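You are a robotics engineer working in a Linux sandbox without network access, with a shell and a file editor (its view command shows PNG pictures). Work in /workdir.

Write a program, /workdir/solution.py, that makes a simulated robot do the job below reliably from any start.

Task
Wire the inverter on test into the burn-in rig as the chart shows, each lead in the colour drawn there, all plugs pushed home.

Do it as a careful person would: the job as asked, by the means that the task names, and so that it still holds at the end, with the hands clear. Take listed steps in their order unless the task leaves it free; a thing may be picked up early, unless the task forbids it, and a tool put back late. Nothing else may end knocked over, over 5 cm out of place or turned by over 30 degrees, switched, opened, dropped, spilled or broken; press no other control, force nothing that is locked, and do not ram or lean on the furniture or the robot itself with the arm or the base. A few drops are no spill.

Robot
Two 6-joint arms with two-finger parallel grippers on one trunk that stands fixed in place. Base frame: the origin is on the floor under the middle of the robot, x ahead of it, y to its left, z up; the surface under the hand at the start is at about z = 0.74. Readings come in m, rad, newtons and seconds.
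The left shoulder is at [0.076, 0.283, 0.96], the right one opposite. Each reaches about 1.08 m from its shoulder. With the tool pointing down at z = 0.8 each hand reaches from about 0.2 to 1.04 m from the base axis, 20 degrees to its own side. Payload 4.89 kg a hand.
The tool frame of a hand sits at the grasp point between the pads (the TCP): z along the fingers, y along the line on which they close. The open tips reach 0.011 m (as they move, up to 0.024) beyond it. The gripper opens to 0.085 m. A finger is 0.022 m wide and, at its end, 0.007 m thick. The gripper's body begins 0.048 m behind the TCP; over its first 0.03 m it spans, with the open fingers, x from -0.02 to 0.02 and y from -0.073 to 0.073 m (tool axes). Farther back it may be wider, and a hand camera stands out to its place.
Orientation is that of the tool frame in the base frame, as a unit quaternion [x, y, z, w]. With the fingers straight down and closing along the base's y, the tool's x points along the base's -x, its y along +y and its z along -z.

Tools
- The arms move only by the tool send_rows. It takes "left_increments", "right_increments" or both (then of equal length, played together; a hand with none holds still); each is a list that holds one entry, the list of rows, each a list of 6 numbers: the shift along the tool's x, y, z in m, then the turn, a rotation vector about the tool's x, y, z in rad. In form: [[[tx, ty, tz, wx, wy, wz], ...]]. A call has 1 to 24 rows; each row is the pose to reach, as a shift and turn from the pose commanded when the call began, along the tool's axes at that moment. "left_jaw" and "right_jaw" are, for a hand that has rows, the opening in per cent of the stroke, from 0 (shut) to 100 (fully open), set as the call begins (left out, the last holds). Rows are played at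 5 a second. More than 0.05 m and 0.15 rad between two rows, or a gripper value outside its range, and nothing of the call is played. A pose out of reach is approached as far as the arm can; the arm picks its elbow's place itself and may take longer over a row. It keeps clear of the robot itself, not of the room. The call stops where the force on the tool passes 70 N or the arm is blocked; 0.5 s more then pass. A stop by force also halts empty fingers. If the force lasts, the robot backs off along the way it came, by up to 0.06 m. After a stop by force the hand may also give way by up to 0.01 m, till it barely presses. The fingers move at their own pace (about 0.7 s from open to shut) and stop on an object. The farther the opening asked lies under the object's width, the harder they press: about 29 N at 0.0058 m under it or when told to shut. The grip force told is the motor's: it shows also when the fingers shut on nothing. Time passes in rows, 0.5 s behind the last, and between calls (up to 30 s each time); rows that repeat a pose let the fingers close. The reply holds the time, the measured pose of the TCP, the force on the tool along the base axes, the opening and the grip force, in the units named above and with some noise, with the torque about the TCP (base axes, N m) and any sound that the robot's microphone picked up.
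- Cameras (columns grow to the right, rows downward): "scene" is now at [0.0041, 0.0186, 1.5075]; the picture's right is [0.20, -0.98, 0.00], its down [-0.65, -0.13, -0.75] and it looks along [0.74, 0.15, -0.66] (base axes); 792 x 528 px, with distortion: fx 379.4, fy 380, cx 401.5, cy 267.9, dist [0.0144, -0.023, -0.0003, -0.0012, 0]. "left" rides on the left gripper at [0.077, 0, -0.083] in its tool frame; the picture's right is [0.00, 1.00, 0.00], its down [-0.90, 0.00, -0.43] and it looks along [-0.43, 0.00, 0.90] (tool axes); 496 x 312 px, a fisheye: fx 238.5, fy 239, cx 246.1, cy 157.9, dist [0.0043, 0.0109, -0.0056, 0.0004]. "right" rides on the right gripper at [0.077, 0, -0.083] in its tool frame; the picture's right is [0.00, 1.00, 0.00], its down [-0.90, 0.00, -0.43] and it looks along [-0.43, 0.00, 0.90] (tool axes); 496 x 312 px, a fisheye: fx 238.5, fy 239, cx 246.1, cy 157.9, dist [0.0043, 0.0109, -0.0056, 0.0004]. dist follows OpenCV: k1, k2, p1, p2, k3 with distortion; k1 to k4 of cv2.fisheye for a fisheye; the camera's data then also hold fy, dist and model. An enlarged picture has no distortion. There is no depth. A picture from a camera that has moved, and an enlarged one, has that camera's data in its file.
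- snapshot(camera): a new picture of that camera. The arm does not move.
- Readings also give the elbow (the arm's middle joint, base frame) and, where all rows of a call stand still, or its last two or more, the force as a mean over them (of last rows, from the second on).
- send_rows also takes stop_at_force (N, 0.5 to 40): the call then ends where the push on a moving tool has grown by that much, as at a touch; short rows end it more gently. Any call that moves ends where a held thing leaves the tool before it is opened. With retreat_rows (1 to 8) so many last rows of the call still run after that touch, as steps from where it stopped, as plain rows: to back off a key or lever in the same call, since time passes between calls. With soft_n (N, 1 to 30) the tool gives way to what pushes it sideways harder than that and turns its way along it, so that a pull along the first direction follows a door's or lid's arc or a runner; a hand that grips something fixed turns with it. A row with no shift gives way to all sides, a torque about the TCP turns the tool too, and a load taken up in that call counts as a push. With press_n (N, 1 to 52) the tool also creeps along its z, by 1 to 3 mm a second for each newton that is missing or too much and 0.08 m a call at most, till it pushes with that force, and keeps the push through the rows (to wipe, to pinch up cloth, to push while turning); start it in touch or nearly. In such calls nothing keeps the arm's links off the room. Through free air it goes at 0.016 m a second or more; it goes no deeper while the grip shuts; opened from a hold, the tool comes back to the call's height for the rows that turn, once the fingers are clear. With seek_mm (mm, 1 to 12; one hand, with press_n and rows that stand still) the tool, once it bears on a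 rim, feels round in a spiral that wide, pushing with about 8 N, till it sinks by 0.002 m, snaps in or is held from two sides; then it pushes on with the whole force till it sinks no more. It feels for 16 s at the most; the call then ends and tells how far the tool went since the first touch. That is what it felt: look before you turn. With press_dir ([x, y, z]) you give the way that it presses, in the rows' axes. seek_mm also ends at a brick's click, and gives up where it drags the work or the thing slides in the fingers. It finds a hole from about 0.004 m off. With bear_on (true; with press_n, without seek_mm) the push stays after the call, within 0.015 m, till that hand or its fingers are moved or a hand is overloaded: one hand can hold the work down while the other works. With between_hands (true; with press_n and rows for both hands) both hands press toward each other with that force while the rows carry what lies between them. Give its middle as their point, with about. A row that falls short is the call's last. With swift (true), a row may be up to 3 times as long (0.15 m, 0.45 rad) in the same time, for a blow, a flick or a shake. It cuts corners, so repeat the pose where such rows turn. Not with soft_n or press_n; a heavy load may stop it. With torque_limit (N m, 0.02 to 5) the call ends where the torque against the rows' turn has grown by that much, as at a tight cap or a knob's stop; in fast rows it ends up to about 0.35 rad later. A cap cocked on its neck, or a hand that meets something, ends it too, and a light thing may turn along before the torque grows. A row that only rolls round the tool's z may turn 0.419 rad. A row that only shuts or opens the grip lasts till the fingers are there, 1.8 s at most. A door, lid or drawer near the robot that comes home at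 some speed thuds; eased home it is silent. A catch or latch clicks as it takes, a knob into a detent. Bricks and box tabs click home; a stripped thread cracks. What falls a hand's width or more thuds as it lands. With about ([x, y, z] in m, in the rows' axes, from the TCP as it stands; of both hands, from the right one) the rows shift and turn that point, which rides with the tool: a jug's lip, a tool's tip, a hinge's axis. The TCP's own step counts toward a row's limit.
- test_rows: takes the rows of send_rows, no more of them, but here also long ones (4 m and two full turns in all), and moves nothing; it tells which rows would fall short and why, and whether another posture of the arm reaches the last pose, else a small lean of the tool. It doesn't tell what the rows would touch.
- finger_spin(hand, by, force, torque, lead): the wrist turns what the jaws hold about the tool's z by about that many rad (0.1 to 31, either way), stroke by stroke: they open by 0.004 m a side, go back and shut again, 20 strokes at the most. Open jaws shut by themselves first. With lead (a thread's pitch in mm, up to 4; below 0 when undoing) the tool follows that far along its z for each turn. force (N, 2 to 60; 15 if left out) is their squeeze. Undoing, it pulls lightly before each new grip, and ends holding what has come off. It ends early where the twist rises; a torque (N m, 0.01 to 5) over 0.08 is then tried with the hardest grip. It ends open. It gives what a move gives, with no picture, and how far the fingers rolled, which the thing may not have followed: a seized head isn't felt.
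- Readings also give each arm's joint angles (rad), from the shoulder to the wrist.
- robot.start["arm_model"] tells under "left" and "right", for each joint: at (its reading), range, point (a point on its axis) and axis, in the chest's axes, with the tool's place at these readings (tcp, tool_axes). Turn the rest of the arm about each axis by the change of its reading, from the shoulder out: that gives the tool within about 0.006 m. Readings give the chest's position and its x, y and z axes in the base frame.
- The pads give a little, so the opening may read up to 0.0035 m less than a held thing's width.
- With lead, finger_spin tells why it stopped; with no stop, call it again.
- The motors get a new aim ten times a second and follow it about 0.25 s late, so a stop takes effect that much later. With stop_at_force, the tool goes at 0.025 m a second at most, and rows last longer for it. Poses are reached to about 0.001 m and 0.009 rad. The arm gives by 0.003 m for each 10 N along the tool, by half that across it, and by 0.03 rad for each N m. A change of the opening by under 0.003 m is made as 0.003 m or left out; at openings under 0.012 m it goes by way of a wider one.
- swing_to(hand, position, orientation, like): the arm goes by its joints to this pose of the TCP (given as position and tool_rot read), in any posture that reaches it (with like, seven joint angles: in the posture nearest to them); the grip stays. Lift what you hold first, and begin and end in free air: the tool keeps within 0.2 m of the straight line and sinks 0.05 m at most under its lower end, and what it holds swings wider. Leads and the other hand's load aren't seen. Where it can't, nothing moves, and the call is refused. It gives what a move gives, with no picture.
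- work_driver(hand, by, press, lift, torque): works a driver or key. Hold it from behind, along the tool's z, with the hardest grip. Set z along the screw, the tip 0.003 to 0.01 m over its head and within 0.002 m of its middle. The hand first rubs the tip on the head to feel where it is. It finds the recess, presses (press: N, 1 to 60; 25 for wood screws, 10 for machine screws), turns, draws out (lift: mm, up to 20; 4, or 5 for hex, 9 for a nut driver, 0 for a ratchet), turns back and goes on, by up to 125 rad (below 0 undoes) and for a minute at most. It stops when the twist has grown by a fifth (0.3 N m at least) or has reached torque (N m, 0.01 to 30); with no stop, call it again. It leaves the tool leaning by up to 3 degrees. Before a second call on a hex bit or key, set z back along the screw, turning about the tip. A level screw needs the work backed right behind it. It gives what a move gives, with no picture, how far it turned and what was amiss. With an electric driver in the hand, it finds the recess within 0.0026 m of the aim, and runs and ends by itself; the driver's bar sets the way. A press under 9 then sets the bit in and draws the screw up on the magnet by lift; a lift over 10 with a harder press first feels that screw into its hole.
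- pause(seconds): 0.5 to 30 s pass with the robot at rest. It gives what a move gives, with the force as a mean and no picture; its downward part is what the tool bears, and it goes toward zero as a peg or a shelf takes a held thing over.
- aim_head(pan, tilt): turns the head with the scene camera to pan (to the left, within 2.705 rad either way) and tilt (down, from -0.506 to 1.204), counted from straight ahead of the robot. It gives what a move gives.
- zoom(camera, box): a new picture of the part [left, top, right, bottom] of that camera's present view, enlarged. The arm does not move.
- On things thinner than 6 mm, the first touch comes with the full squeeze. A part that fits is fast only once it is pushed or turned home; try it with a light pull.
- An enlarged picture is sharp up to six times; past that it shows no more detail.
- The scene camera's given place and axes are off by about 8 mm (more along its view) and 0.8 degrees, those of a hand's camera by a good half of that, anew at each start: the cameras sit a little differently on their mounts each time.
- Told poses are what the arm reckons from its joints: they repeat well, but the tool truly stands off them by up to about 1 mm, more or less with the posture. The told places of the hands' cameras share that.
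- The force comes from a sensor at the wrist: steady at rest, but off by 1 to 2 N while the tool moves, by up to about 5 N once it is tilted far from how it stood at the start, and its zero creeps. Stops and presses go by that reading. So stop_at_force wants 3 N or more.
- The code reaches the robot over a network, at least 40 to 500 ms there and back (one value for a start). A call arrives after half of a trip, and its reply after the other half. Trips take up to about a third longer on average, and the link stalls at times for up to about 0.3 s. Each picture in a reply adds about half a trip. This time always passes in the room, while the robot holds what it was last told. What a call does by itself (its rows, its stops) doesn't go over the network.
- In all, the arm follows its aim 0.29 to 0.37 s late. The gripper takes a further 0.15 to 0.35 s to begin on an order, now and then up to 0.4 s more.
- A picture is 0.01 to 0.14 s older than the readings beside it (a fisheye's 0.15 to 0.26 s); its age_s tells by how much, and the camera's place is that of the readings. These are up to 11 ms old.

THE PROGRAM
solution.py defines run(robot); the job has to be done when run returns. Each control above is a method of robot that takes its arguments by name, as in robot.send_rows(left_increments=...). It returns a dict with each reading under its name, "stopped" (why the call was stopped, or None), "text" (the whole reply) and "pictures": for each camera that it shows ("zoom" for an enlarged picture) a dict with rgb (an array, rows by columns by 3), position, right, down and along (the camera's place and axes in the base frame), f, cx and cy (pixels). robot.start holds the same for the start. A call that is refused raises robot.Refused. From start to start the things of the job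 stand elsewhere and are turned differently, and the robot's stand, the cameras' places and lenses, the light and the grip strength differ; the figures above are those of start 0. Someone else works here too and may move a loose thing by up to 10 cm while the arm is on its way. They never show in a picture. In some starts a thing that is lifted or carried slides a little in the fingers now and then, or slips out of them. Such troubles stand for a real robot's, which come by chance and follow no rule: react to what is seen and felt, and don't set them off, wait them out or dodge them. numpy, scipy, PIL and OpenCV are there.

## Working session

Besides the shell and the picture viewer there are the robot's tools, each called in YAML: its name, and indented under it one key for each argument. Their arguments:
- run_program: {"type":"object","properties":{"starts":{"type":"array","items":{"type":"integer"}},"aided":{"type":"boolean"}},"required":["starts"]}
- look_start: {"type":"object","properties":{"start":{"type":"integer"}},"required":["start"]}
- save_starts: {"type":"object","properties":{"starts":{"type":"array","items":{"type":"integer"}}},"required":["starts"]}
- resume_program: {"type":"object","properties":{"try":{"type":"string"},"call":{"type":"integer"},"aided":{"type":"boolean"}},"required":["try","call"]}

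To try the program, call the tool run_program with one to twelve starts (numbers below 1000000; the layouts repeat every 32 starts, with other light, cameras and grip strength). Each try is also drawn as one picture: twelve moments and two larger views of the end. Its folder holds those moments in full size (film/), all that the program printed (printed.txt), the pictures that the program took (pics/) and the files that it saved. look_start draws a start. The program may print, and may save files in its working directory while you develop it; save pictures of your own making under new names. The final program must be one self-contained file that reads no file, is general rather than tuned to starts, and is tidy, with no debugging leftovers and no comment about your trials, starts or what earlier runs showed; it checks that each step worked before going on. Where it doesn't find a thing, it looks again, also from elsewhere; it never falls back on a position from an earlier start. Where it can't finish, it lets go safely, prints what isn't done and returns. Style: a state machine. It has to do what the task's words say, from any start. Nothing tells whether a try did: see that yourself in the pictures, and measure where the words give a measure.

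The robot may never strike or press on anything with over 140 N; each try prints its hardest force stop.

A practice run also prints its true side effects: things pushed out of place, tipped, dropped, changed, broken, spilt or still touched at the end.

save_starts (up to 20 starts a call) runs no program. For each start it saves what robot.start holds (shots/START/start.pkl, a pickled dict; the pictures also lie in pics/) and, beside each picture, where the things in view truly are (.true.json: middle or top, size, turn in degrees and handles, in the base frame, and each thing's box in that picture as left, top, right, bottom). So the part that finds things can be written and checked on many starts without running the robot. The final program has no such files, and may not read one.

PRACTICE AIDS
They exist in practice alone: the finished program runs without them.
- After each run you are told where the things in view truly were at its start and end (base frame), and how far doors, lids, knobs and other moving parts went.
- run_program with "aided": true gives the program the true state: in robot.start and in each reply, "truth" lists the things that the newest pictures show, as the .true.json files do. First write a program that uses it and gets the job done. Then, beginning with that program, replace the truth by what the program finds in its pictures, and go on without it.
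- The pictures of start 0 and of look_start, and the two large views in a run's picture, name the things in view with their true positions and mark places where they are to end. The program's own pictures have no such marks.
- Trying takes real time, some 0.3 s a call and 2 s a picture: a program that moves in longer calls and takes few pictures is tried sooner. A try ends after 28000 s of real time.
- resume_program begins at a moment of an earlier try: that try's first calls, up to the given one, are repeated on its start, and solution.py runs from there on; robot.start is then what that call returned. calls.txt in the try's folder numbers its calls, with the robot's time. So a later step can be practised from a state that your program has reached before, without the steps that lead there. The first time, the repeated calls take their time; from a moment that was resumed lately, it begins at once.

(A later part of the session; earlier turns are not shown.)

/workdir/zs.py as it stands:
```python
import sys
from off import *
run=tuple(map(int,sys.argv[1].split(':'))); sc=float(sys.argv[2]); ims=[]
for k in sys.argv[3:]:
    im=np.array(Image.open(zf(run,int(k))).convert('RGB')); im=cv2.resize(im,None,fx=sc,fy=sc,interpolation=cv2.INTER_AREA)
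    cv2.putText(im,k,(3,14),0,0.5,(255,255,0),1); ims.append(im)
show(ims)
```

run_program:
  starts: [8,9,10,11,12,13,14,15,16,17,18,19]

```text
start 8: the program ran to its end; ended at 743 s after 375 calls; force stops 0; side effects: none; picture: runs/017_start8/film.png
truly, at the start (base frame, m): red test lead middle [0.528, 0.242, 0.742]; red banana plug middle [0.637, 0.28, 0.746], turned -87.0 degrees; red banana plug middle [0.64, 0.217, 0.746], turned -87.0 degrees; black test lead middle [0.593, 0.079, 0.744]; black banana plug middle [0.672, 0.159, 0.746], turned -65.0 degrees; black banana plug middle [0.71, 0.101, 0.746], turned -63.0 degrees; red test lead middle [0.589, 0.06, 0.745]; red banana plug middle [0.705, 0.042, 0.746], turned -117.0 degrees; red banana plug middle [0.67, -0.02, 0.746], turned -118.0 degrees; brown test lead middle [0.558, -0.254, 0.743]; brown banana plug middle [0.665, -0.211, 0.746], turned -84.0 degrees; brown banana plug middle [0.671, -0.274, 0.746], turned -84.0 degrees; blue test lead middle [0.59, -0.148, 0.743]; blue banana plug middle [0.679, -0.076, 0.746], turned -67.0 degrees; blue banana plug middle [0.704, -0.135, 0.746], turned -67.0 degrees; green test lead middle [0.562, -0.376, 0.743]
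truly, at the end (base frame, m): red test lead middle [0.666, 0.204, 0.761]; red banana plug middle [0.771, 0.274, 0.782], turned -90.0 degrees; red banana plug middle [0.771, 0.133, 0.782], turned -90.0 degrees; black test lead middle [0.678, 0.125, 0.758]; black banana plug middle [0.771, 0.224, 0.782], turned -90.0 degrees; black banana plug middle [0.771, 0.011, 0.782], turned -90.0 degrees; red test lead middle [0.707, 0.045, 0.781]; red banana plug middle [0.771, -0.035, 0.782], turned 90.0 degrees; red banana plug middle [0.771, 0.085, 0.782], turned 90.0 degrees; brown test lead middle [0.671, -0.198, 0.76]; brown banana plug middle [0.771, -0.101, 0.782], turned -90.0 degrees; brown banana plug middle [0.771, -0.271, 0.782], turned -90.0 degrees; blue test lead middle [0.67, -0.223, 0.762]; blue banana plug middle [0.771, -0.147, 0.782], turned -90.0 degrees; blue banana plug middle [0.771, -0.321, 0.782], turned -90.0 degrees; green test lead middle [0.67, -0.293, 0.761]
309 601.3 ammeter OUT: no room to grip the plug, drawing it clear
375 741.7 All six leads are in.
gaps [0.5, 0.6, 0.7, 0.2, 0.5, 0.4, 0.6, 0.6, 0.5, 0.5, 0.4, 0.6] real 1431

start 9: the program ran to its end; ended at 634 s after 373 calls; force stops 0; side effects: none; picture: runs/017_start9/film.png
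truly, at the start (base frame, m): red test lead middle [0.602, 0.253, 0.743]; red banana plug middle [0.715, 0.237, 0.746], turned -114.0 degrees; red banana plug middle [0.689, 0.179, 0.746], turned -114.0 degrees; black test lead middle [0.634, 0.048, 0.743]; black banana plug middle [0.729, 0.112, 0.746], turned -72.0 degrees; black banana plug middle [0.749, 0.051, 0.746], turned -72.0 degrees; red test lead middle [0.683, -0.048, 0.743]; red banana plug middle [0.797, -0.03, 0.746], turned -97.0 degrees; red banana plug middle [0.788, -0.093, 0.746], turned -97.0 degrees; brown test lead middle [0.654, -0.345, 0.743]; brown banana plug middle [0.743, -0.273, 0.746], turned -67.0 degrees; brown banana plug middle [0.768, -0.332, 0.746], turned -67.0 degrees; blue test lead middle [0.668, -0.192, 0.743]; blue banana plug middle [0.774, -0.148, 0.746], turned -84.0 degrees; blue banana plug middle [0.781, -0.211, 0.746], turned -84.0 degrees; green test lead middle [0.664, -0.492, 0.743]
truly, at the end (base frame, m): red test lead middle [0.716, 0.154, 0.761]; red banana plug middle [0.821, 0.224, 0.782], turned -90.0 degrees; red banana plug middle [0.821, 0.083, 0.782], turned -90.0 degrees; black test lead middle [0.724, 0.068, 0.764]; black banana plug middle [0.821, 0.174, 0.782], turned -90.0 degrees; black banana plug middle [0.821, -0.039, 0.782], turned -90.0 degrees; red test lead middle [0.714, -0.026, 0.761]; red banana plug middle [0.821, 0.035, 0.782], turned -90.0 degrees; red banana plug middle [0.821, -0.085, 0.782], turned -90.0 degrees; brown test lead middle [0.721, -0.25, 0.76]; brown banana plug middle [0.821, -0.151, 0.781], turned -90.0 degrees; brown banana plug middle [0.821, -0.321, 0.782], turned -90.0 degrees; blue test lead middle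 [0.72, -0.274, 0.761]; blue banana plug middle [0.821, -0.197, 0.782], turned -90.0 degrees; blue banana plug middle [0.821, -0.371, 0.782], turned -91.0 degrees; green test lead middle [0.718, -0.33, 0.764]
266 454.4 supply -: the plug slipped out of the fingers
373 632.7 All six leads are in.
gaps [0.2, 0.3, 0.5, 0.4, 0.3, 0.5, 1.2, 0.5, 0.5, 0.6, 0.5, 0.4] real 1305

start 10: the program ran to its end; ended at 720 s after 394 calls; force stops 0; side effects: none; picture: runs/017_start10/film.png
truly, at the start (base frame, m): red test lead middle [0.488, 0.299, 0.74]; red banana plug middle [0.597, 0.333, 0.746], turned -89.0 degrees; red banana plug middle [0.599, 0.27, 0.746], turned -89.0 degrees; black test lead middle [0.546, 0.127, 0.743]; black banana plug middle [0.63, 0.205, 0.746], turned -63.0 degrees; black banana plug middle [0.658, 0.148, 0.746], turned -63.0 degrees; red test lead middle [0.622, 0.033, 0.744]; red banana plug middle [0.739, 0.086, 0.746], turned -76.0 degrees; red banana plug middle [0.72, 0.025, 0.746], turned -74.0 degrees; brown test lead middle [0.579, -0.126, 0.745]; brown banana plug middle [0.689, -0.158, 0.746], turned -118.0 degrees; brown banana plug middle [0.655, -0.21, 0.746], turned -124.0 degrees; blue test lead middle [0.618, -0.059, 0.744]; blue banana plug middle [0.709, -0.028, 0.746], turned -94.0 degrees; blue banana plug middle [0.745, -0.085, 0.746], turned -91.0 degrees; green test lead middle [0.627, -0.39, 0.743]
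truly, at the end (base frame, m): red test lead middle [0.666, 0.254, 0.761]; red banana plug middle [0.771, 0.324, 0.782], turned -90.0 degrees; red banana plug middle [0.771, 0.183, 0.782], turned -90.0 degrees; black test lead middle [0.675, 0.167, 0.761]; black banana plug middle [0.771, 0.274, 0.782], turned -90.0 degrees; black banana plug middle [0.771, 0.061, 0.782], turned -90.0 degrees; red test lead middle [0.691, 0.027, 0.764]; red banana plug middle [0.771, 0.135, 0.782], turned -89.0 degrees; red banana plug middle [0.771, 0.015, 0.782], turned -89.0 degrees; brown test lead middle [0.669, -0.139, 0.761]; brown banana plug middle [0.771, -0.051, 0.782], turned -90.0 degrees; brown banana plug middle [0.771, -0.221, 0.782], turned -90.0 degrees; blue test lead middle [0.691, -0.144, 0.77]; blue banana plug middle [0.771, -0.097, 0.782], turned -90.0 degrees; blue banana plug middle [0.771, -0.271, 0.782], turned -90.0 degrees; green test lead middle [0.669, -0.233, 0.761]
282 513.9 load EARTH: no room to grip the plug, drawing it clear
353 644.1 load N: no room to grip the plug, drawing it clear
394 718.7 All six leads are in.
gaps [0.3, 0.4, 0.4, 0.5, 0.3, 0.4, 0.6, 0.3, 0.3, 0.2, 0.8, 0.8] real 1448

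start 11: the program ran to its end; ended at 685 s after 410 calls; force stops 0; side effects: none; picture: runs/017_start11/film.png
truly, at the start (base frame, m): red test lead middle [0.676, 0.295, 0.743]; red banana plug middle [0.788, 0.318, 0.746], turned -95.0 degrees; red banana plug middle [0.783, 0.254, 0.746], turned -95.0 degrees; black test lead middle [0.641, 0.188, 0.743]; black banana plug middle [0.752, 0.159, 0.746], turned -121.0 degrees; black banana plug middle [0.719, 0.104, 0.746], turned -121.0 degrees; red test lead middle [0.687, 0.044, 0.743]; red banana plug middle [0.8, 0.066, 0.746], turned -95.0 degrees; red banana plug middle [0.795, 0.003, 0.746], turned -95.0 degrees; brown test lead middle [0.701, -0.267, 0.744]; brown banana plug middle [0.805, -0.235, 0.746], turned -93.0 degrees; brown banana plug middle [0.815, -0.293, 0.746], turned -88.0 degrees; blue test lead middle [0.729, -0.176, 0.744]; blue banana plug middle [0.84, -0.12, 0.746], turned -77.0 degrees; blue banana plug middle [0.833, -0.183, 0.746], turned -73.0 degrees; green test lead middle [0.691, -0.418, 0.743]
truly, at the end (base frame, m): red test lead middle [0.765, 0.204, 0.761]; red banana plug middle [0.871, 0.274, 0.782], turned -90.0 degrees; red banana plug middle [0.871, 0.133, 0.782], turned -90.0 degrees; black test lead middle [0.774, 0.119, 0.765]; black banana plug middle [0.871, 0.224, 0.782], turned -90.0 degrees; black banana plug middle [0.871, 0.011, 0.782], turned -90.0 degrees; red test lead middle [0.764, 0.025, 0.761]; red banana plug middle [0.871, 0.085, 0.782], turned -90.0 degrees; red banana plug middle [0.871, -0.035, 0.782], turned -90.0 degrees; brown test lead middle [0.769, -0.187, 0.761]; brown banana plug middle [0.871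, -0.101, 0.782], turned -90.0 degrees; brown banana plug middle [0.871, -0.271, 0.782], turned -90.0 degrees; blue test lead middle [0.768, -0.233, 0.762]; blue banana plug middle [0.871, -0.147, 0.782], turned -90.0 degrees; blue banana plug middle [0.871, -0.321, 0.782], turned -90.0 degrees; green test lead middle [0.768, -0.283, 0.763]
172 287.1 Missing:  ['black']
187 320.4 inverter DC-: the plug has turned in the fingers
229 398.2 supply +: the plug slipped out of the fingers
244 422.9 ammeter IN: the plug slipped out of the fingers
410 684.9 All six leads are in.
gaps [0.1, -0.0, 1.0, 0.5, 0.8, 0.7, 0.7, 0.6, 0.8, 0.7, 0.4, 0.8] real 1428

start 12: the program ran to its end; ended at 666 s after 405 calls; force stops 0; side effects: none; picture: runs/017_start12/film.png
truly, at the start (base frame, m): red test lead middle [0.608, 0.269, 0.745]; red banana plug middle [0.685, 0.354, 0.746], turned -58.0 degrees; red banana plug middle [0.718, 0.301, 0.746], turned -63.0 degrees; black test lead middle [0.637, 0.216, 0.743]; black banana plug middle [0.75, 0.229, 0.746], turned -98.0 degrees; black banana plug middle [0.741, 0.166, 0.746], turned -99.0 degrees; red test lead middle [0.631, 0.055, 0.743]; red banana plug middle [0.741, 0.088, 0.746], turned -89.0 degrees; red banana plug middle [0.742, 0.024, 0.746], turned -89.0 degrees; brown test lead middle [0.615, -0.204, 0.743]; brown banana plug middle [0.716, -0.15, 0.746], turned -78.0 degrees; brown banana plug middle [0.729, -0.213, 0.746], turned -78.0 degrees; blue test lead middle [0.674, -0.105, 0.743]; blue banana plug middle [0.772, -0.046, 0.746], turned -75.0 degrees; blue banana plug middle [0.789, -0.107, 0.746], turned -75.0 degrees; green test lead middle [0.622, -0.337, 0.743]
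truly, at the end (base frame, m): red test lead middle [0.716, 0.254, 0.761]; red banana plug middle [0.821, 0.324, 0.782], turned -90.0 degrees; red banana plug middle [0.821, 0.183, 0.782], turned -90.0 degrees; black test lead middle [0.724, 0.168, 0.763]; black banana plug middle [0.821, 0.274, 0.782], turned -90.0 degrees; black banana plug middle [0.821, 0.061, 0.782], turned -90.0 degrees; red test lead middle [0.714, 0.074, 0.761]; red banana plug middle [0.821, 0.135, 0.782], turned -90.0 degrees; red banana plug middle [0.821, 0.015, 0.782], turned -90.0 degrees; brown test lead middle [0.721, -0.15, 0.767]; brown banana plug middle [0.821, -0.051, 0.782], turned -90.0 degrees; brown banana plug middle [0.821, -0.221, 0.782], turned -90.0 degrees; blue test lead middle [0.762, -0.157, 0.807]; blue banana plug middle [0.821, -0.097, 0.782], turned -90.0 degrees; blue banana plug middle [0.821, -0.271, 0.782], turned -91.0 degrees; green test lead middle [0.719, -0.233, 0.761]
229 373.0 load N: no room to grip the plug, drawing it clear
245 404.8 load N: no room to grip the plug, drawing it clear
294 489.2 load L: the plug slipped out of the fingers
405 665.2 All six leads are in.
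gaps [0.5, 0.3, 0.8, 0.7, 0.2, 0.4, 0.3, 0.9, 0.7, 0.3, 0.3, 0.4] real 1467

start 13: the program ran to its end; ended at 807 s after 437 calls; force stops 0; side effects: none; picture: runs/017_start13/film.png
truly, at the start (base frame, m): red test lead middle [0.645, 0.41, 0.743]; red banana plug middle [0.757, 0.384, 0.746], turned -119.0 degrees; red banana plug middle [0.726, 0.328, 0.746], turned -119.0 degrees; black test lead middle [0.585, 0.206, 0.744]; black banana plug middle [0.674, 0.27, 0.746], turned -68.0 degrees; black banana plug middle [0.699, 0.229, 0.746], turned -72.0 degrees; red test lead middle [0.638, 0.144, 0.743]; red banana plug middle [0.752, 0.135, 0.746], turned -113.0 degrees; red banana plug middle [0.73, 0.074, 0.746], turned -110.0 degrees; brown test lead middle [0.574, -0.091, 0.743]; brown banana plug middle [0.666, -0.021, 0.746], turned -67.0 degrees; brown banana plug middle [0.687, -0.08, 0.746], turned -68.0 degrees; blue test lead middle [0.657, -0.04, 0.743]; blue banana plug middle [0.751, 0.026, 0.746], turned -71.0 degrees; blue banana plug middle [0.772, -0.034, 0.746], turned -71.0 degrees; green test lead middle [0.645, -0.293, 0.743]
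truly, at the end (base frame, m): red test lead middle [0.716, 0.302, 0.761]; red banana plug middle [0.821, 0.374, 0.782], turned -90.0 degrees; red banana plug middle [0.821, 0.233, 0.782], turned -90.0 degrees; black test lead middle [0.724, 0.218, 0.765]; black banana plug middle [0.821, 0.324, 0.782], turned -90.0 degrees; black banana plug middle [0.821, 0.111, 0.782], turned -90.0 degrees; red test lead middle [0.715, 0.126, 0.761]; red banana plug middle [0.821, 0.185, 0.782], turned -90.0 degrees; red banana plug middle [0.821, 0.065, 0.782], turned -90.0 degrees; brown test lead middle [0.742, -0.101, 0.772]; brown banana plug middle [0.821, -0.171, 0.782], turned -90.0 degrees; brown banana plug middle [0.821, -0.001, 0.782], turned -90.0 degrees; blue test lead middle [0.719, -0.134, 0.761]; blue banana plug middle [0.821, -0.047, 0.782], turned -90.0 degrees; blue banana plug middle [0.821, -0.221, 0.782], turned -90.0 degrees; green test lead middle [0.719, -0.183, 0.761]
305 542.4 inverter L: no room to grip the plug, drawing it clear
321 574.0 load L: no room to grip the plug, drawing it clear
362 649.8 load L: no room to grip the plug, drawing it clear
377 678.1 load L: no room to grip the plug, drawing it clear
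395 717.0 load L: no room to grip the plug, drawing it clear
437 806.3 All six leads are in.
gaps [0.5, 0.1, 0.7, 0.4, 0.3, 0.8, 0.5, 0.4, 0.4, 0.5, 0.6, 0.6] real 1558

start 14: the program ran to its end; ended at 681 s after 375 calls; force stops 0; side effects: none; picture: runs/017_start14/film.png
truly, at the start (base frame, m): red test lead middle [0.633, 0.358, 0.743]; red banana plug middle [0.748, 0.36, 0.746], turned -105.0 degrees; red banana plug middle [0.731, 0.298, 0.746], turned -105.0 degrees; black test lead middle [0.647, 0.227, 0.743]; black banana plug middle [0.761, 0.237, 0.746], turned -101.0 degrees; black banana plug middle [0.749, 0.174, 0.746], turned -101.0 degrees; red test lead middle [0.65, 0.021, 0.744]; red banana plug middle [0.735, 0.098, 0.746], turned -63.0 degrees; red banana plug middle [0.763, 0.04, 0.746], turned -64.0 degrees; brown test lead middle [0.629, -0.16, 0.743]; brown banana plug middle [0.744, -0.151, 0.746], turned -102.0 degrees; brown banana plug middle [0.73, -0.214, 0.746], turned -102.0 degrees; blue test lead middle [0.66, -0.036, 0.744]; blue banana plug middle [0.773, -0.012, 0.746], turned -92.0 degrees; blue banana plug middle [0.768, -0.076, 0.746], turned -94.0 degrees; green test lead middle [0.561, -0.267, 0.742]
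truly, at the end (base frame, m): red test lead middle [0.716, 0.254, 0.761]; red banana plug middle [0.821, 0.324, 0.782], turned -90.0 degrees; red banana plug middle [0.821, 0.183, 0.782], turned -90.0 degrees; black test lead middle [0.725, 0.168, 0.763]; black banana plug middle [0.821, 0.274, 0.782], turned -90.0 degrees; black banana plug middle [0.821, 0.061, 0.782], turned -90.0 degrees; red test lead middle [0.739, 0.025, 0.77]; red banana plug middle [0.821, 0.134, 0.782], turned -89.0 degrees; red banana plug middle [0.821, 0.015, 0.782], turned -89.0 degrees; brown test lead middle [0.719, -0.137, 0.76]; brown banana plug middle [0.821, -0.051, 0.782], turned -90.0 degrees; brown banana plug middle [0.821, -0.221, 0.782], turned -90.0 degrees; blue test lead middle [0.738, -0.147, 0.77]; blue banana plug middle [0.821, -0.097, 0.782], turned -91.0 degrees; blue banana plug middle [0.821, -0.271, 0.782], turned -90.0 degrees; green test lead middle [0.718, -0.233, 0.763]
335 605.9 load N: no room to grip the plug, drawing it clear
375 679.5 All six leads are in.
gaps [0.5, 0.4, 0.5, 0.5, 0.1, 0.4, 0.1, 0.0, 0.7, 0.3, 0.1, 0.2] real 1440

start 15: the program ran to its end; ended at 766 s after 430 calls; force stops 8, the hardest at 98 N; side effects: none; picture: runs/017_start15/film.png
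truly, at the start (base frame, m): red test lead middle [0.618, 0.308, 0.743]; red banana plug middle [0.727, 0.344, 0.746], turned -88.0 degrees; red banana plug middle [0.729, 0.28, 0.746], turned -88.0 degrees; black test lead middle [0.583, 0.137, 0.742]; black banana plug middle [0.698, 0.146, 0.746], turned -102.0 degrees; black banana plug middle [0.684, 0.084, 0.746], turned -102.0 degrees; red test lead middle [0.677, 0.114, 0.745]; red banana plug middle [0.786, 0.133, 0.746], turned -93.0 degrees; red banana plug middle [0.783, 0.069, 0.746], turned -93.0 degrees; brown test lead middle [0.636, -0.191, 0.744]; brown banana plug middle [0.747, -0.142, 0.746], turned -80.0 degrees; brown banana plug middle [0.741, -0.2, 0.746], turned -76.0 degrees; blue test lead middle [0.667, 0.001, 0.743]; blue banana plug middle [0.782, 0.0, 0.746], turned -106.0 degrees; blue banana plug middle [0.764, -0.061, 0.746], turned -106.0 degrees; green test lead middle [0.648, -0.276, 0.744]
truly, at the end (base frame, m): red test lead middle [0.715, 0.254, 0.761]; red banana plug middle [0.821, 0.324, 0.782], turned -90.0 degrees; red banana plug middle [0.821, 0.183, 0.782], turned -90.0 degrees; black test lead middle [0.725, 0.167, 0.76]; black banana plug middle [0.821, 0.274, 0.782], turned -90.0 degrees; black banana plug middle [0.821, 0.061, 0.782], turned -90.0 degrees; red test lead middle [0.715, 0.08, 0.764]; red banana plug middle [0.821, 0.135, 0.782], turned -90.0 degrees; red banana plug middle [0.821, 0.015, 0.782], turned -90.0 degrees; brown test lead middle [0.754, -0.154, 0.772]; brown banana plug middle [0.82, -0.052, 0.782], turned -89.0 degrees; brown banana plug middle [0.821, -0.221, 0.782], turned -90.0 degrees; blue test lead middle [0.751, -0.203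, 0.774]; blue banana plug middle [0.821, -0.097, 0.782], turned -90.0 degrees; blue banana plug middle [0.821, -0.271, 0.782], turned -90.0 degrees; green test lead middle [0.719, -0.233, 0.761]
189 321.1 inverter EARTH: the plug has turned in the fingers
241 427.6 load N: the pin did not find its hole
244 432.7 load N: the plug has turned in the fingers
390 693.9 supply -: no room to grip the plug, drawing it clear
430 764.8 All six leads are in.
gaps [0.5, 0.3, 1.0, 0.4, 0.3, 0.4, 1.4, 0.1, 0.9, 0.9, -0.4, 0.5] real 1677

start 16: the program ran to its end; ended at 699 s after 393 calls; force stops 0; side effects: none; picture: runs/017_start16/film.png
truly, at the start (base frame, m): red test lead middle [0.566, 0.268, 0.743]; red banana plug middle [0.675, 0.302, 0.746], turned -89.0 degrees; red banana plug middle [0.677, 0.238, 0.746], turned -89.0 degrees; black test lead middle [0.614, 0.039, 0.744]; black banana plug middle [0.712, 0.082, 0.746], turned -85.0 degrees; black banana plug middle [0.734, 0.021, 0.746], turned -88.0 degrees; red test lead middle [0.607, 0.02, 0.743]; red banana plug middle [0.718, 0.051, 0.746], turned -90.0 degrees; red banana plug middle [0.716, -0.013, 0.746], turned -90.0 degrees; brown test lead middle [0.634, -0.171, 0.744]; brown banana plug middle [0.742, -0.21, 0.746], turned -126.0 degrees; brown banana plug middle [0.704, -0.261, 0.746], turned -127.0 degrees; blue test lead middle [0.641, -0.085, 0.743]; blue banana plug middle [0.755, -0.07, 0.746], turned -98.0 degrees; blue banana plug middle [0.744, -0.126, 0.746], turned -98.0 degrees; green test lead middle [0.599, -0.421, 0.743]
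truly, at the end (base frame, m): red test lead middle [0.666, 0.204, 0.761]; red banana plug middle [0.771, 0.274, 0.782], turned -90.0 degrees; red banana plug middle [0.771, 0.133, 0.782], turned -90.0 degrees; black test lead middle [0.674, 0.118, 0.765]; black banana plug middle [0.771, 0.224, 0.782], turned -90.0 degrees; black banana plug middle [0.771, 0.011, 0.782], turned -90.0 degrees; red test lead middle [0.664, 0.023, 0.761]; red banana plug middle [0.771, 0.085, 0.782], turned -90.0 degrees; red banana plug middle [0.771, -0.035, 0.782], turned -90.0 degrees; brown test lead middle [0.67, -0.199, 0.762]; brown banana plug middle [0.771, -0.101, 0.782], turned -90.0 degrees; brown banana plug middle [0.771, -0.271, 0.782], turned -90.0 degrees; blue test lead middle [0.67, -0.222, 0.763]; blue banana plug middle [0.771, -0.147, 0.782], turned -90.0 degrees; blue banana plug middle [0.771, -0.321, 0.782], turned -90.0 degrees; green test lead middle [0.668, -0.281, 0.765]
177 311.4 inverter N: no room to grip the plug, drawing it clear
300 536.5 inverter L: no room to grip the plug, drawing it clear
393 697.8 All six leads are in.
gaps [0.2, 0.3, 0.4, 0.8, 0.6, 0.6, 0.1, 0.6, 0.3, 0.4, 0.5, 0.5] real 1432

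start 17: the program ran to its end; ended at 783 s after 409 calls; force stops 0; side effects: none; picture: runs/017_start17/film.png
truly, at the start (base frame, m): red test lead middle [0.683, 0.362, 0.744]; red banana plug middle [0.777, 0.43, 0.746], turned -71.0 degrees; red banana plug middle [0.797, 0.369, 0.746], turned -71.0 degrees; black test lead middle [0.683, 0.292, 0.744]; black banana plug middle [0.792, 0.325, 0.746], turned -86.0 degrees; black banana plug middle [0.794, 0.264, 0.746], turned -88.0 degrees; red test lead middle [0.674, 0.19, 0.743]; red banana plug middle [0.786, 0.214, 0.746], turned -94.0 degrees; red banana plug middle [0.782, 0.15, 0.746], turned -94.0 degrees; brown test lead middle [0.633, 0.046, 0.742]; brown banana plug middle [0.747, 0.034, 0.746], turned -112.0 degrees; brown banana plug middle [0.723, -0.025, 0.746], turned -112.0 degrees; blue test lead middle [0.74, 0.019, 0.744]; blue banana plug middle [0.845, 0.038, 0.746], turned -85.0 degrees; blue banana plug middle [0.85, -0.026, 0.746], turned -85.0 degrees; green test lead middle [0.659, -0.152, 0.743]
truly, at the end (base frame, m): red test lead middle [0.766, 0.351, 0.761]; red banana plug middle [0.871, 0.424, 0.782], turned -90.0 degrees; red banana plug middle [0.871, 0.283, 0.782], turned -90.0 degrees; black test lead middle [0.774, 0.269, 0.764]; black banana plug middle [0.871, 0.374, 0.782], turned -90.0 degrees; black banana plug middle [0.871, 0.161, 0.782], turned -90.0 degrees; red test lead middle [0.765, 0.176, 0.761]; red banana plug middle [0.871, 0.235, 0.782], turned -90.0 degrees; red banana plug middle [0.871, 0.115, 0.782], turned -90.0 degrees; brown test lead middle [0.768, -0.036, 0.763]; brown banana plug middle [0.871, 0.049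, 0.782], turned -90.0 degrees; brown banana plug middle [0.871, -0.121, 0.782], turned -90.0 degrees; blue test lead middle [0.771, -0.072, 0.761]; blue banana plug middle [0.871, 0.003, 0.782], turned -90.0 degrees; blue banana plug middle [0.871, -0.171, 0.782], turned -90.0 degrees; green test lead middle [0.769, -0.133, 0.762]
72 131.8 load N: no room to grip the plug, drawing it clear
244 469.6 ammeter IN: no room to grip the plug, drawing it clear
314 603.7 inverter EARTH: no room to grip the plug, drawing it clear
409 781.2 All six leads are in.
gaps [0.2, 0.1, 0.8, 0.2, 0.6, 0.7, 0.8, 0.6, 1.0, 0.8, 0.7, 1.0] real 1483

start 18: the program ran to its end; ended at 653 s after 398 calls; force stops 0; side effects: none; picture: runs/017_start18/film.png
truly, at the start (base frame, m): red test lead middle [0.616, 0.333, 0.743]; red banana plug middle [0.699, 0.412, 0.746], turned -63.0 degrees; red banana plug middle [0.729, 0.355, 0.746], turned -63.0 degrees; black test lead middle [0.575, 0.209, 0.742]; black banana plug middle [0.685, 0.242, 0.746], turned -89.0 degrees; black banana plug middle [0.686, 0.178, 0.746], turned -89.0 degrees; red test lead middle [0.64, 0.098, 0.743]; red banana plug middle [0.752, 0.125, 0.746], turned -93.0 degrees; red banana plug middle [0.749, 0.061, 0.746], turned -93.0 degrees; brown test lead middle [0.61, -0.105, 0.744]; brown banana plug middle [0.721, -0.063, 0.746], turned -82.0 degrees; brown banana plug middle [0.719, -0.133, 0.746], turned -87.0 degrees; blue test lead middle [0.692, -0.042, 0.743]; blue banana plug middle [0.798, 0.003, 0.746], turned -83.0 degrees; blue banana plug middle [0.805, -0.061, 0.746], turned -83.0 degrees; green test lead middle [0.59, -0.258, 0.743]
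truly, at the end (base frame, m): red test lead middle [0.716, 0.305, 0.761]; red banana plug middle [0.821, 0.374, 0.782], turned -90.0 degrees; red banana plug middle [0.821, 0.233, 0.782], turned -90.0 degrees; black test lead middle [0.725, 0.218, 0.761]; black banana plug middle [0.821, 0.324, 0.782], turned -90.0 degrees; black banana plug middle [0.821, 0.111, 0.782], turned -90.0 degrees; red test lead middle [0.745, 0.104, 0.821]; red banana plug middle [0.821, 0.185, 0.782], turned -90.0 degrees; red banana plug middle [0.821, 0.065, 0.782], turned -90.0 degrees; brown test lead middle [0.719, -0.087, 0.761]; brown banana plug middle [0.821, -0.001, 0.782], turned -90.0 degrees; brown banana plug middle [0.821, -0.171, 0.782], turned -90.0 degrees; blue test lead middle [0.74, -0.112, 0.817]; blue banana plug middle [0.821, -0.047, 0.782], turned -90.0 degrees; blue banana plug middle [0.821, -0.221, 0.782], turned -90.0 degrees; green test lead middle [0.718, -0.183, 0.763]
72 110.7 load N: no room to grip the plug, drawing it clear
196 327.3 inverter L: no room to grip the plug, drawing it clear
398 652.6 All six leads are in.
gaps [0.0, 0.1, 0.6, 0.3, 0.1, 0.0, 0.3, 0.0, 0.3, 0.1, 0.0, 0.2] real 1454

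start 19: the program ran to its end; ended at 721 s after 379 calls; force stops 0; side effects: none; picture: runs/017_start19/film.png
truly, at the start (base frame, m): red test lead middle [0.707, 0.336, 0.743]; red banana plug middle [0.821, 0.335, 0.746], turned -107.0 degrees; red banana plug middle [0.803, 0.274, 0.746], turned -107.0 degrees; black test lead middle [0.646, 0.149, 0.743]; black banana plug middle [0.748, 0.22, 0.746], turned -68.0 degrees; black banana plug middle [0.75, 0.154, 0.746], turned -66.0 degrees; red test lead middle [0.646, 0.075, 0.744]; red banana plug middle [0.758, 0.102, 0.746], turned -83.0 degrees; red banana plug middle [0.752, 0.071, 0.746], turned -82.0 degrees; brown test lead middle [0.73, -0.164, 0.743]; brown banana plug middle [0.844, -0.151, 0.746], turned -100.0 degrees; brown banana plug middle [0.833, -0.214, 0.746], turned -100.0 degrees; blue test lead middle [0.722, -0.016, 0.743]; blue banana plug middle [0.836, -0.004, 0.746], turned -97.0 degrees; blue banana plug middle [0.825, -0.067, 0.746], turned -101.0 degrees; green test lead middle [0.731, -0.282, 0.743]
truly, at the end (base frame, m): red test lead middle [0.766, 0.254, 0.761]; red banana plug middle [0.871, 0.324, 0.782], turned -90.0 degrees; red banana plug middle [0.871, 0.183, 0.782], turned -90.0 degrees; black test lead middle [0.775, 0.167, 0.76]; black banana plug middle [0.871, 0.274, 0.782], turned -90.0 degrees; black banana plug middle [0.871, 0.061, 0.782], turned -90.0 degrees; red test lead middle [0.764, 0.076, 0.762]; red banana plug middle [0.871, 0.135, 0.782], turned -90.0 degrees; red banana plug middle [0.871, 0.015, 0.782], turned -90.0 degrees; brown test lead middle [0.769, -0.137, 0.76]; brown banana plug middle [0.871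, -0.051, 0.782], turned -90.0 degrees; brown banana plug middle [0.871, -0.221, 0.782], turned -90.0 degrees; blue test lead middle [0.803, -0.204, 0.769]; blue banana plug middle [0.871, -0.097, 0.782], turned -90.0 degrees; blue banana plug middle [0.871, -0.271, 0.782], turned -89.0 degrees; green test lead middle [0.769, -0.232, 0.764]
147 273.9 load N: no room to grip the plug, drawing it clear
292 554.5 inverter EARTH: no room to grip the plug, drawing it clear
379 719.1 All six leads are in.
gaps [0.4, 1.3, 0.8, 0.8, 0.4, 0.5, 1.0, 0.6, 0.8, 0.7, 0.9, 0.9] real 1426
```

```bash
cd /workdir; grep -n "STOPPED\|SEEK\|heard\|turned in\|did not\|Missing\|width" runs/017_start*/log.txt | cut -c1-260; sed -n '/call 17[0-9] /,/call 26[0-9] /p' runs/017_start15/log.txt | cut -c1-220 | head -100
```

```text
runs/017_start11/log.txt:119:Missing:  ['black']
runs/017_start11/log.txt:130:inverter DC-: the plug has turned in the fingers
runs/017_start11/log.txt:167:    229 STOPPED stopped in row 7 (left hand): the held thing left the tool; the commanded pose is now the measured one
runs/017_start11/log.txt:183:    244 ['heard: thud']
runs/017_start11/log.txt:184:    244 STOPPED stopped in row 8 (left hand): the held thing left the tool; the commanded pose is now the measured one
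runs/017_start12/log.txt:210:    294 STOPPED stopped in row 7 (right hand): the held thing left the tool; the commanded pose is now the measured one
runs/017_start12/log.txt:293:    393 STOPPED stopped in row 3 (right hand): it sank and bears again, or is held from two sides; the commanded pose is now the measured one
runs/017_start12/log.txt:294:SEEK [ 0.0111  0.0001 -0.0028] [-1.   0.3  0.8] False
runs/017_start15/log.txt:131:inverter EARTH: the plug has turned in the fingers
runs/017_start15/log.txt:167:    232 STOPPED stopped in row 12 (right hand): the force on the tool passed its limit at 84 N (the readings are from after the stop); the commanded pose is
runs/017_start15/log.txt:172:    235 STOPPED stopped in row 7 (right hand): the force on the tool passed its limit at 79 N (the readings are from after the stop); the commanded pose is 
runs/017_start15/log.txt:173:    236 STOPPED stopped in row 6 (right hand): the force on the tool passed its limit at 84 N (the readings are from after the stop); the commanded pose is 
runs/017_start15/log.txt:174:    237 STOPPED stopped in row 6 (right hand): the force on the tool passed its limit at 82 N (the readings are from after the stop); the commanded pose is 
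runs/017_start15/log.txt:176:    239 STOPPED stopped in row 3 (right hand): it sank and bears again, or is held from two sides; the commanded pose is now the measured one
runs/017_start15/log.txt:177:SEEK [-0.0033  0.1411  0.005 ] [ -5.9 -12.9   1.6] False
runs/017_start15/log.txt:178:load N: the pin did not find its hole
runs/017_start15/log.txt:179:    242 STOPPED stopped in row 12 (right hand): the force on the tool passed its limit at 77 N (the readings are from after the stop); the commanded pose is
runs/017_start15/log.txt:182:load N: the plug has turned in the fingers
runs/017_start15/log.txt:186:    249 STOPPED stopped in row 6 (right hand): the force on the tool passed its limit at 98 N (the readings are from after the stop); the commanded pose is 
runs/017_start15/log.txt:192:    253 STOPPED stopped in row 4 (right hand): the force on the tool passed its limit at 76 N (the readings are from after the stop); the commanded pose is 
runs/017_start15/log.txt:195:    256 STOPPED stopped in row 3 (right hand): the force on the tool passed its limit at 72 N (the readings are from after the stop); the commanded pose is 
runs/017_start15/log.txt:226:    297 STOPPED stopped in row 3 (right hand): it sank and bears again, or is held from two sides; the commanded pose is now the measured one
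runs/017_start15/log.txt:227:SEEK [0.0117 0.0001 0.0008] [-1.4  0.2  0.4] False
runs/017_start9/log.txt:186:    266 ['heard: thud']
runs/017_start9/log.txt:187:    266 STOPPED stopped in row 8 (left hand): the held thing left the tool; the commanded pose is now the measured one
[let_go call 172 zoom 41 t 291.6 real 614]
[survey call 174 zoom 41 t 295.0 real 616]
filled {0: 0.6, 2: 1.5, 6: 0.9, 9: 0.6, 11: 0.5}
   loose black [(([0.685, 0.083]), -12, 0.98), (([0.698, 0.146]), -12, 0.67)]
[choose call 178 zoom 44 t 298.4 real 629]
== 8 right [ 0.7688 -0.216   0.7453] -10 [(2.5, 3), (2.5, 5), (2.5, 1), (2.4, 4), (2.8, 7), (3.0, 10), (-1.5, 8)]
[inspect call 178 zoom 44 t 298.4 real 629]
inspect [ 0.7681 -0.2156  0.7457] Grip(point=([ 0.7639, -0.2162,  0.7457]), yaw=-0.2097, tilt=0.25, opening=0.022) 0.52
[grasp call 181 zoom 45 t 307.4 real 640]
hover [0.0001 0.0002 0.0011] 0.002 0.55 raised [-0.0009  0.0006  0.0033] -0.103 0.45
touch [0.0001 0.0001 0.0003] True
[carry call 186 zoom 46 t 316.7 real 660]
[aim call 187 zoom 46 t 319.9 real 673]
held [-0.1  0.4 -0.3] [ 0.01  -0.008] 0.38 | slid [ 0.7  0.7 -4.4] [ 0.002 -0.172] 0.44
inverter EARTH: the plug has turned in the fingers
[put_back call 189 zoom 47 t 321.1 real 680]
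[let_go call 191 zoom 47 t 326.8 real 712]
[survey call 193 zoom 47 t 330.2 real 725]
filled {0: 0.6, 2: 1.5, 6: 0.6, 9: -0.2, 11: 0.5}
   loose black [(([0.685, 0.083]), -12, 0.97), (([0.698, 0.146]), -12, 0.69)]
[choose call 197 zoom 50 t 333.8 real 735]
== 8 right [ 0.7601 -0.1715  0.7453] 37 [(2.5, 3), (2.5, 5), (2.6, 1), (2.5, 4), (2.4, 7), (2.2, 10), (-1.9, 8)]
[inspect call 197 zoom 50 t 333.8 real 735]
inspect [ 0.758  -0.1697  0.7457] Grip(point=([ 0.7502, -0.1741,  0.7457]), yaw=0.5176, tilt=0.25, opening=0.022) 0.0
[grasp call 200 zoom 51 t 343.0 real 747]
hover [-0.      0.0001  0.0006] 0.001 0.68 raised [-0.0008 -0.0001  0.0034] -0.207 0.85
touch [-0.0003  0.0005  0.0003] True
[carry call 205 zoom 52 t 353.0 real 774]
[aim call 206 zoom 52 t 356.8 real 786]
held [-0.6  0.1 -0.5] [ 0.002 -0.001] 0.47 | slid [-2.  -0.   2.6] [-0.004  0.147] 0.94
[enter call 208 zoom 53 t 358.0 real 788]
enter 0.0083 [-7.3 -1.4  3.3] False
[push call 211 zoom 53 t 365.5 real 810]
   drive [ 1.   0.1 -0. ] [-13.9  -1.8   1.9] 0.0117 False
   drive [ 2.1 -0.  -0.1] [-18.9  -2.5   0.9] 0.0117 False
   drive [ 5.7 -0.2 -0.1] [-16.7  -2.    0.5] 0.0117 True
   drive [ 6.3 -0.  -0.2] [-18.9   0.3  -1. ] 0.0117 True
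[let_go call 217 zoom 53 t 373.7 real 828]
[survey call 219 zoom 53 t 377.2 real 833]
   seated 8 -0.023 0.0017
filled {0: 0.7, 2: 1.4, 6: 0.6, 8: 1.7, 9: 1.2, 11: 0.5}
   loose blue [(([ 0.782, -0.001]), -16, 0.98), (([ 0.751, -0.058]), -15, 0.55)]
[choose call 223 zoom 56 t 381.3 real 845]
== 10 right [ 0.7513 -0.0583  0.7453] -15 [(2.5, 3), (2.5, 5), (2.6, 1), (2.5, 4), (2.0, 7), (1.8, 10)]
[inspect call 223 zoom 56 t 381.3 real 845]
inspect [ 0.7637 -0.0619  0.7457] Grip(point=([ 0.7594, -0.0622,  0.7457]), yaw=-0.2902, tilt=0.25, opening=0.022) 0.76
[grasp call 226 zoom 57 t 390.2 real 855]
hover [0.0002 0.0006 0.0005] 0.001 0.52 raised [-0.0001  0.0006  0.0009] -0.001 0.53
touch [-0.0003 -0.      0.    ] True
[carry call 231 zoom 58 t 400.4 real 887]
    232 STOPPED stopped in row 12 (right hand): the force on the tool passed its limit at 84 N (the readings are from after the stop); the commanded pose is
carried [  6.7  26.7 -10.1] 0.012
[aim call 232 zoom 58 t 404.3 real 907]
held [0.  0.3 0.4] [-0.071 -0.01 ] 0.79 | slid [0.  0.3 0.6] [-0.07  -0.006] 0.85
[enter call 234 zoom 59 t 405.5 real 917]
    235 STOPPED stopped in row 7 (right hand): the force on the tool passed its limit at 79 N (the readings are from after the stop); the commanded pose is 
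    236 STOPPED stopped in row 6 (right hand): the force on the tool passed its limit at 84 N (the readings are from after the stop); the commanded pose is 
    237 STOPPED stopped in row 6 (right hand): the force on the tool passed its limit at 82 N (the readings are from after the stop); the commanded pose is 
enter -0.0237 [-0.6 -9.8  0.1] True
    239 STOPPED stopped in row 3 (right hand): it sank and bears again, or is held from two sides; the commanded pose is now the measured one
SEEK [-0.0033  0.1411  0.005 ] [ -5.9 -12.9   1.6] False
load N: the pin did not find its hole
    242 STOPPED stopped in row 12 (right hand): the force on the tool passed its limit at 77 N (the readings are from after the stop); the commanded pose is
[aim call 242 zoom 59 t 431.5 real 1077]
held [-0.7  0.1  0.2] [ 0.054 -0.05 ] 0.29 | slid [ 0.  -0.6  7.6] [0.044 0.135] 0.65
load N: the plug has turned in the fingers
[put_back call 244 zoom 60 t 432.7 real 1086]
[let_go call 246 zoom 60 t 439.1 real 1124]
[survey call 248 zoom 60 t 443.6 real 1140]
    249 STOPPED stopped in row 6 (right hand): the force on the tool passed its limit at 98 N (the readings are from after the stop); the commanded pose is 
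   seated 6 -0.0175 -0.0009
filled {0: 0.7, 2: 1.4, 6: -0.9, 8: 0.9, 9: 0.7, 11: 0.7}
[choose call 252 zoom 63 t 446.2 real 1164]
== 7 right [ 0.7817 -0.0074  0.7454] 12 [(2.1, 3), (2.2, 5), (2.7, 1), (2.6, 4), (1.9, 7), (1.6, 10)]
[inspect call 252 zoom 63 t 446.2 real 1164]
    253 STOPPED stopped in row 4 (right hand): the force on the tool passed its limit at 76 N (the readings are from after the stop); the commanded pose is 
inspect [ 0.7815 -0.007   0.7457] Grip(point=([ 0.7726, -0.0088,  0.7457]), yaw=0.2000, tilt=0.25, opening=0.022) 0.0
[grasp call 255 zoom 64 t 455.1 real 1194]
    256 STOPPED stopped in row 3 (right hand): the force on the tool passed its limit at 72 N (the readings are from after the stop); the commanded pose is 
hover [ 0.0001  0.0001 -0.0001] 0.001 0.86 raised [ 0.0021  0.0008 -0.0034] 0.047 0.96
touch [-0.  0.  0.] True
[carry call 261 zoom 65 t 470.1 real 1225]
```

```bash
cd /workdir && grep -n "filled\|^==" runs/017_start15/log.txt | cut -c1-150; sed -n 225,250p runs/017_start15/calls.txt | cut -c1-330
```

```text
8:filled {}
11:== 9 right [ 0.7414 -0.2011  0.7454] 15 [(3.1, 0), (3.1, 2), (4.0, 3), (4.0, 5), (4.7, 1), (4.7, 4), (3.1, 6), (3.0, 9), (4.5, 7), (4.2, 10), (3.7,
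29:filled {9: 0.7}
33:== 6 right [ 0.7479 -0.141   0.7453] 5 [(2.9, 0), (3.0, 2), (3.9, 3), (3.9, 5), (4.7, 1), (4.6, 4), (-0.9, 6), (4.1, 7), (3.8, 10), (2.9, 8), (2.9,
52:filled {6: 0.9, 9: 0.6}
56:== 0 left [0.7268 0.3438 0.7453] 2 [(1.5, 0), (1.6, 2), (2.5, 3), (2.5, 5), (3.3, 1), (3.2, 4), (2.8, 7), (2.6, 10), (2.0, 8), (1.7, 11)]
75:filled {0: 0.5, 6: 0.9, 9: 0.7}
79:== 2 left [0.7304 0.2769 0.7453] 7 [(-2.5, 2), (2.5, 3), (2.5, 5), (3.3, 1), (3.2, 4), (2.8, 7), (2.6, 10), (1.9, 8), (1.7, 11)]
97:filled {0: 0.6, 2: 1.3, 6: 0.8, 9: 0.7}
100:== 11 right [ 0.7664 -0.3039  0.7453] -9 [(2.5, 3), (2.5, 5), (2.6, 1), (2.5, 4), (2.8, 7), (2.6, 10), (1.9, 8), (1.7, 11)]
119:filled {0: 0.6, 2: 1.5, 6: 0.9, 9: 0.6, 11: 0.5}
122:== 8 right [ 0.7688 -0.216   0.7453] -10 [(2.5, 3), (2.5, 5), (2.5, 1), (2.4, 4), (2.8, 7), (3.0, 10), (-1.5, 8)]
135:filled {0: 0.6, 2: 1.5, 6: 0.6, 9: -0.2, 11: 0.5}
138:== 8 right [ 0.7601 -0.1715  0.7453] 37 [(2.5, 3), (2.5, 5), (2.6, 1), (2.5, 4), (2.4, 7), (2.2, 10), (-1.9, 8)]
157:filled {0: 0.7, 2: 1.4, 6: 0.6, 8: 1.7, 9: 1.2, 11: 0.5}
160:== 10 right [ 0.7513 -0.0583  0.7453] -15 [(2.5, 3), (2.5, 5), (2.6, 1), (2.5, 4), (2.0, 7), (1.8, 10)]
188:filled {0: 0.7, 2: 1.4, 6: -0.9, 8: 0.9, 9: 0.7, 11: 0.7}
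190:== 7 right [ 0.7817 -0.0074  0.7454] 12 [(2.1, 3), (2.2, 5), (2.7, 1), (2.6, 4), (1.9, 7), (1.6, 10)]
212:filled {0: 0.6, 2: 1.3, 6: 1.6, 7: -0.0, 8: 0.8, 9: 0.9, 11: 0.4}
215:== 10 right [ 0.7706 -0.0648  0.7453] 32 [(1.5, 3), (1.5, 5), (2.6, 1), (2.6, 4), (-2.3, 10)]
235:filled {0: 0.8, 2: 1.3, 6: 1.4, 7: -0.0, 8: 0.8, 9: 0.9, 10: -0.4, 11: 0.3}
238:== 3 left [0.7863 0.1321 0.7453] -3 [(1.5, 3), (1.5, 5), (2.6, 1), (2.6, 4)]
256:filled {0: 0.5, 2: 1.3, 3: 0.4, 6: 1.4, 7: 0.1, 8: 0.9, 9: 0.7, 10: -0.4, 11: 0.4}
258:== 5 left [0.7828 0.0674 0.7453] -4 [(-2.5, 5), (1.8, 1), (2.2, 4)]
278:filled {0: 0.6, 2: 1.3, 3: 0.3, 5: 0.5, 6: 1.4, 7: 0.1, 8: 0.9, 9: 0.9, 10: -0.4, 11: 0.4}
281:== 4 left [0.685  0.0829 0.7453] -12 [(1.2, 1), (0.8, 4)]
299:filled {0: 0.6, 2: 1.4, 3: 0.5, 4: 0.3, 5: 0.3, 6: 1.3, 7: 0.2, 8: 0.9, 9: 0.9, 10: -0.4, 11: 0.4}
301:== 1 left [0.7086 0.1537 0.7453] 29 [(-2.8, 1)]
312:filled {0: 0.5, 2: 1.1, 3: 0.5, 4: 0.3, 5: 0.4, 6: 1.4, 7: 0.1, 8: 0.8, 9: 1.0, 10: -0.4, 11: 0.4}
314:== 1 left [0.7306 0.2493 0.7453] 49 [(-3.9, 1)]
332:filled {0: 0.5, 1: 0.3, 2: 1.0, 3: 0.4, 4: 0.3, 5: 0.4, 6: 1.4, 7: 0.1, 8: 0.9, 9: 0.9, 10: -0.4, 11: 0.5}
225 390.2 s pause
226 390.4 s zoom
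227 393.4 s send_rows
228 394.6 s pause
229 394.8 s zoom
230 398.4 s send_rows
231 400.4 s send_rows
232 404.3 s send_rows
233 405.5 s pause
234 405.6 s zoom
235 408.6 s send_rows
236 411.2 s send_rows
237 413.9 s send_rows
238 416.2 s send_rows
239 424.7 s send_rows
240 426.2 s send_rows
241 427.6 s send_rows
242 431.5 s send_rows
243 432.7 s pause
244 432.9 s zoom
245 436.2 s send_rows
246 439.1 s send_rows
247 441.9 s send_rows
248 443.6 s send_rows
249 446.2 s send_rows
250 446.4 s zoom
```

```bash
cd /workdir && python zs.py 17:15 0.62 53 56 57 58 59 60 63 64; ls runs/017_start15/film
```

```text
00_0s.png
01_19s.png
02_56s.png
03_85s.png
04_131s.png
05_166s.png
06_242s.png
07_306s.png
08_426s.png
09_538s.png
10_707s.png
11_766s.png
```

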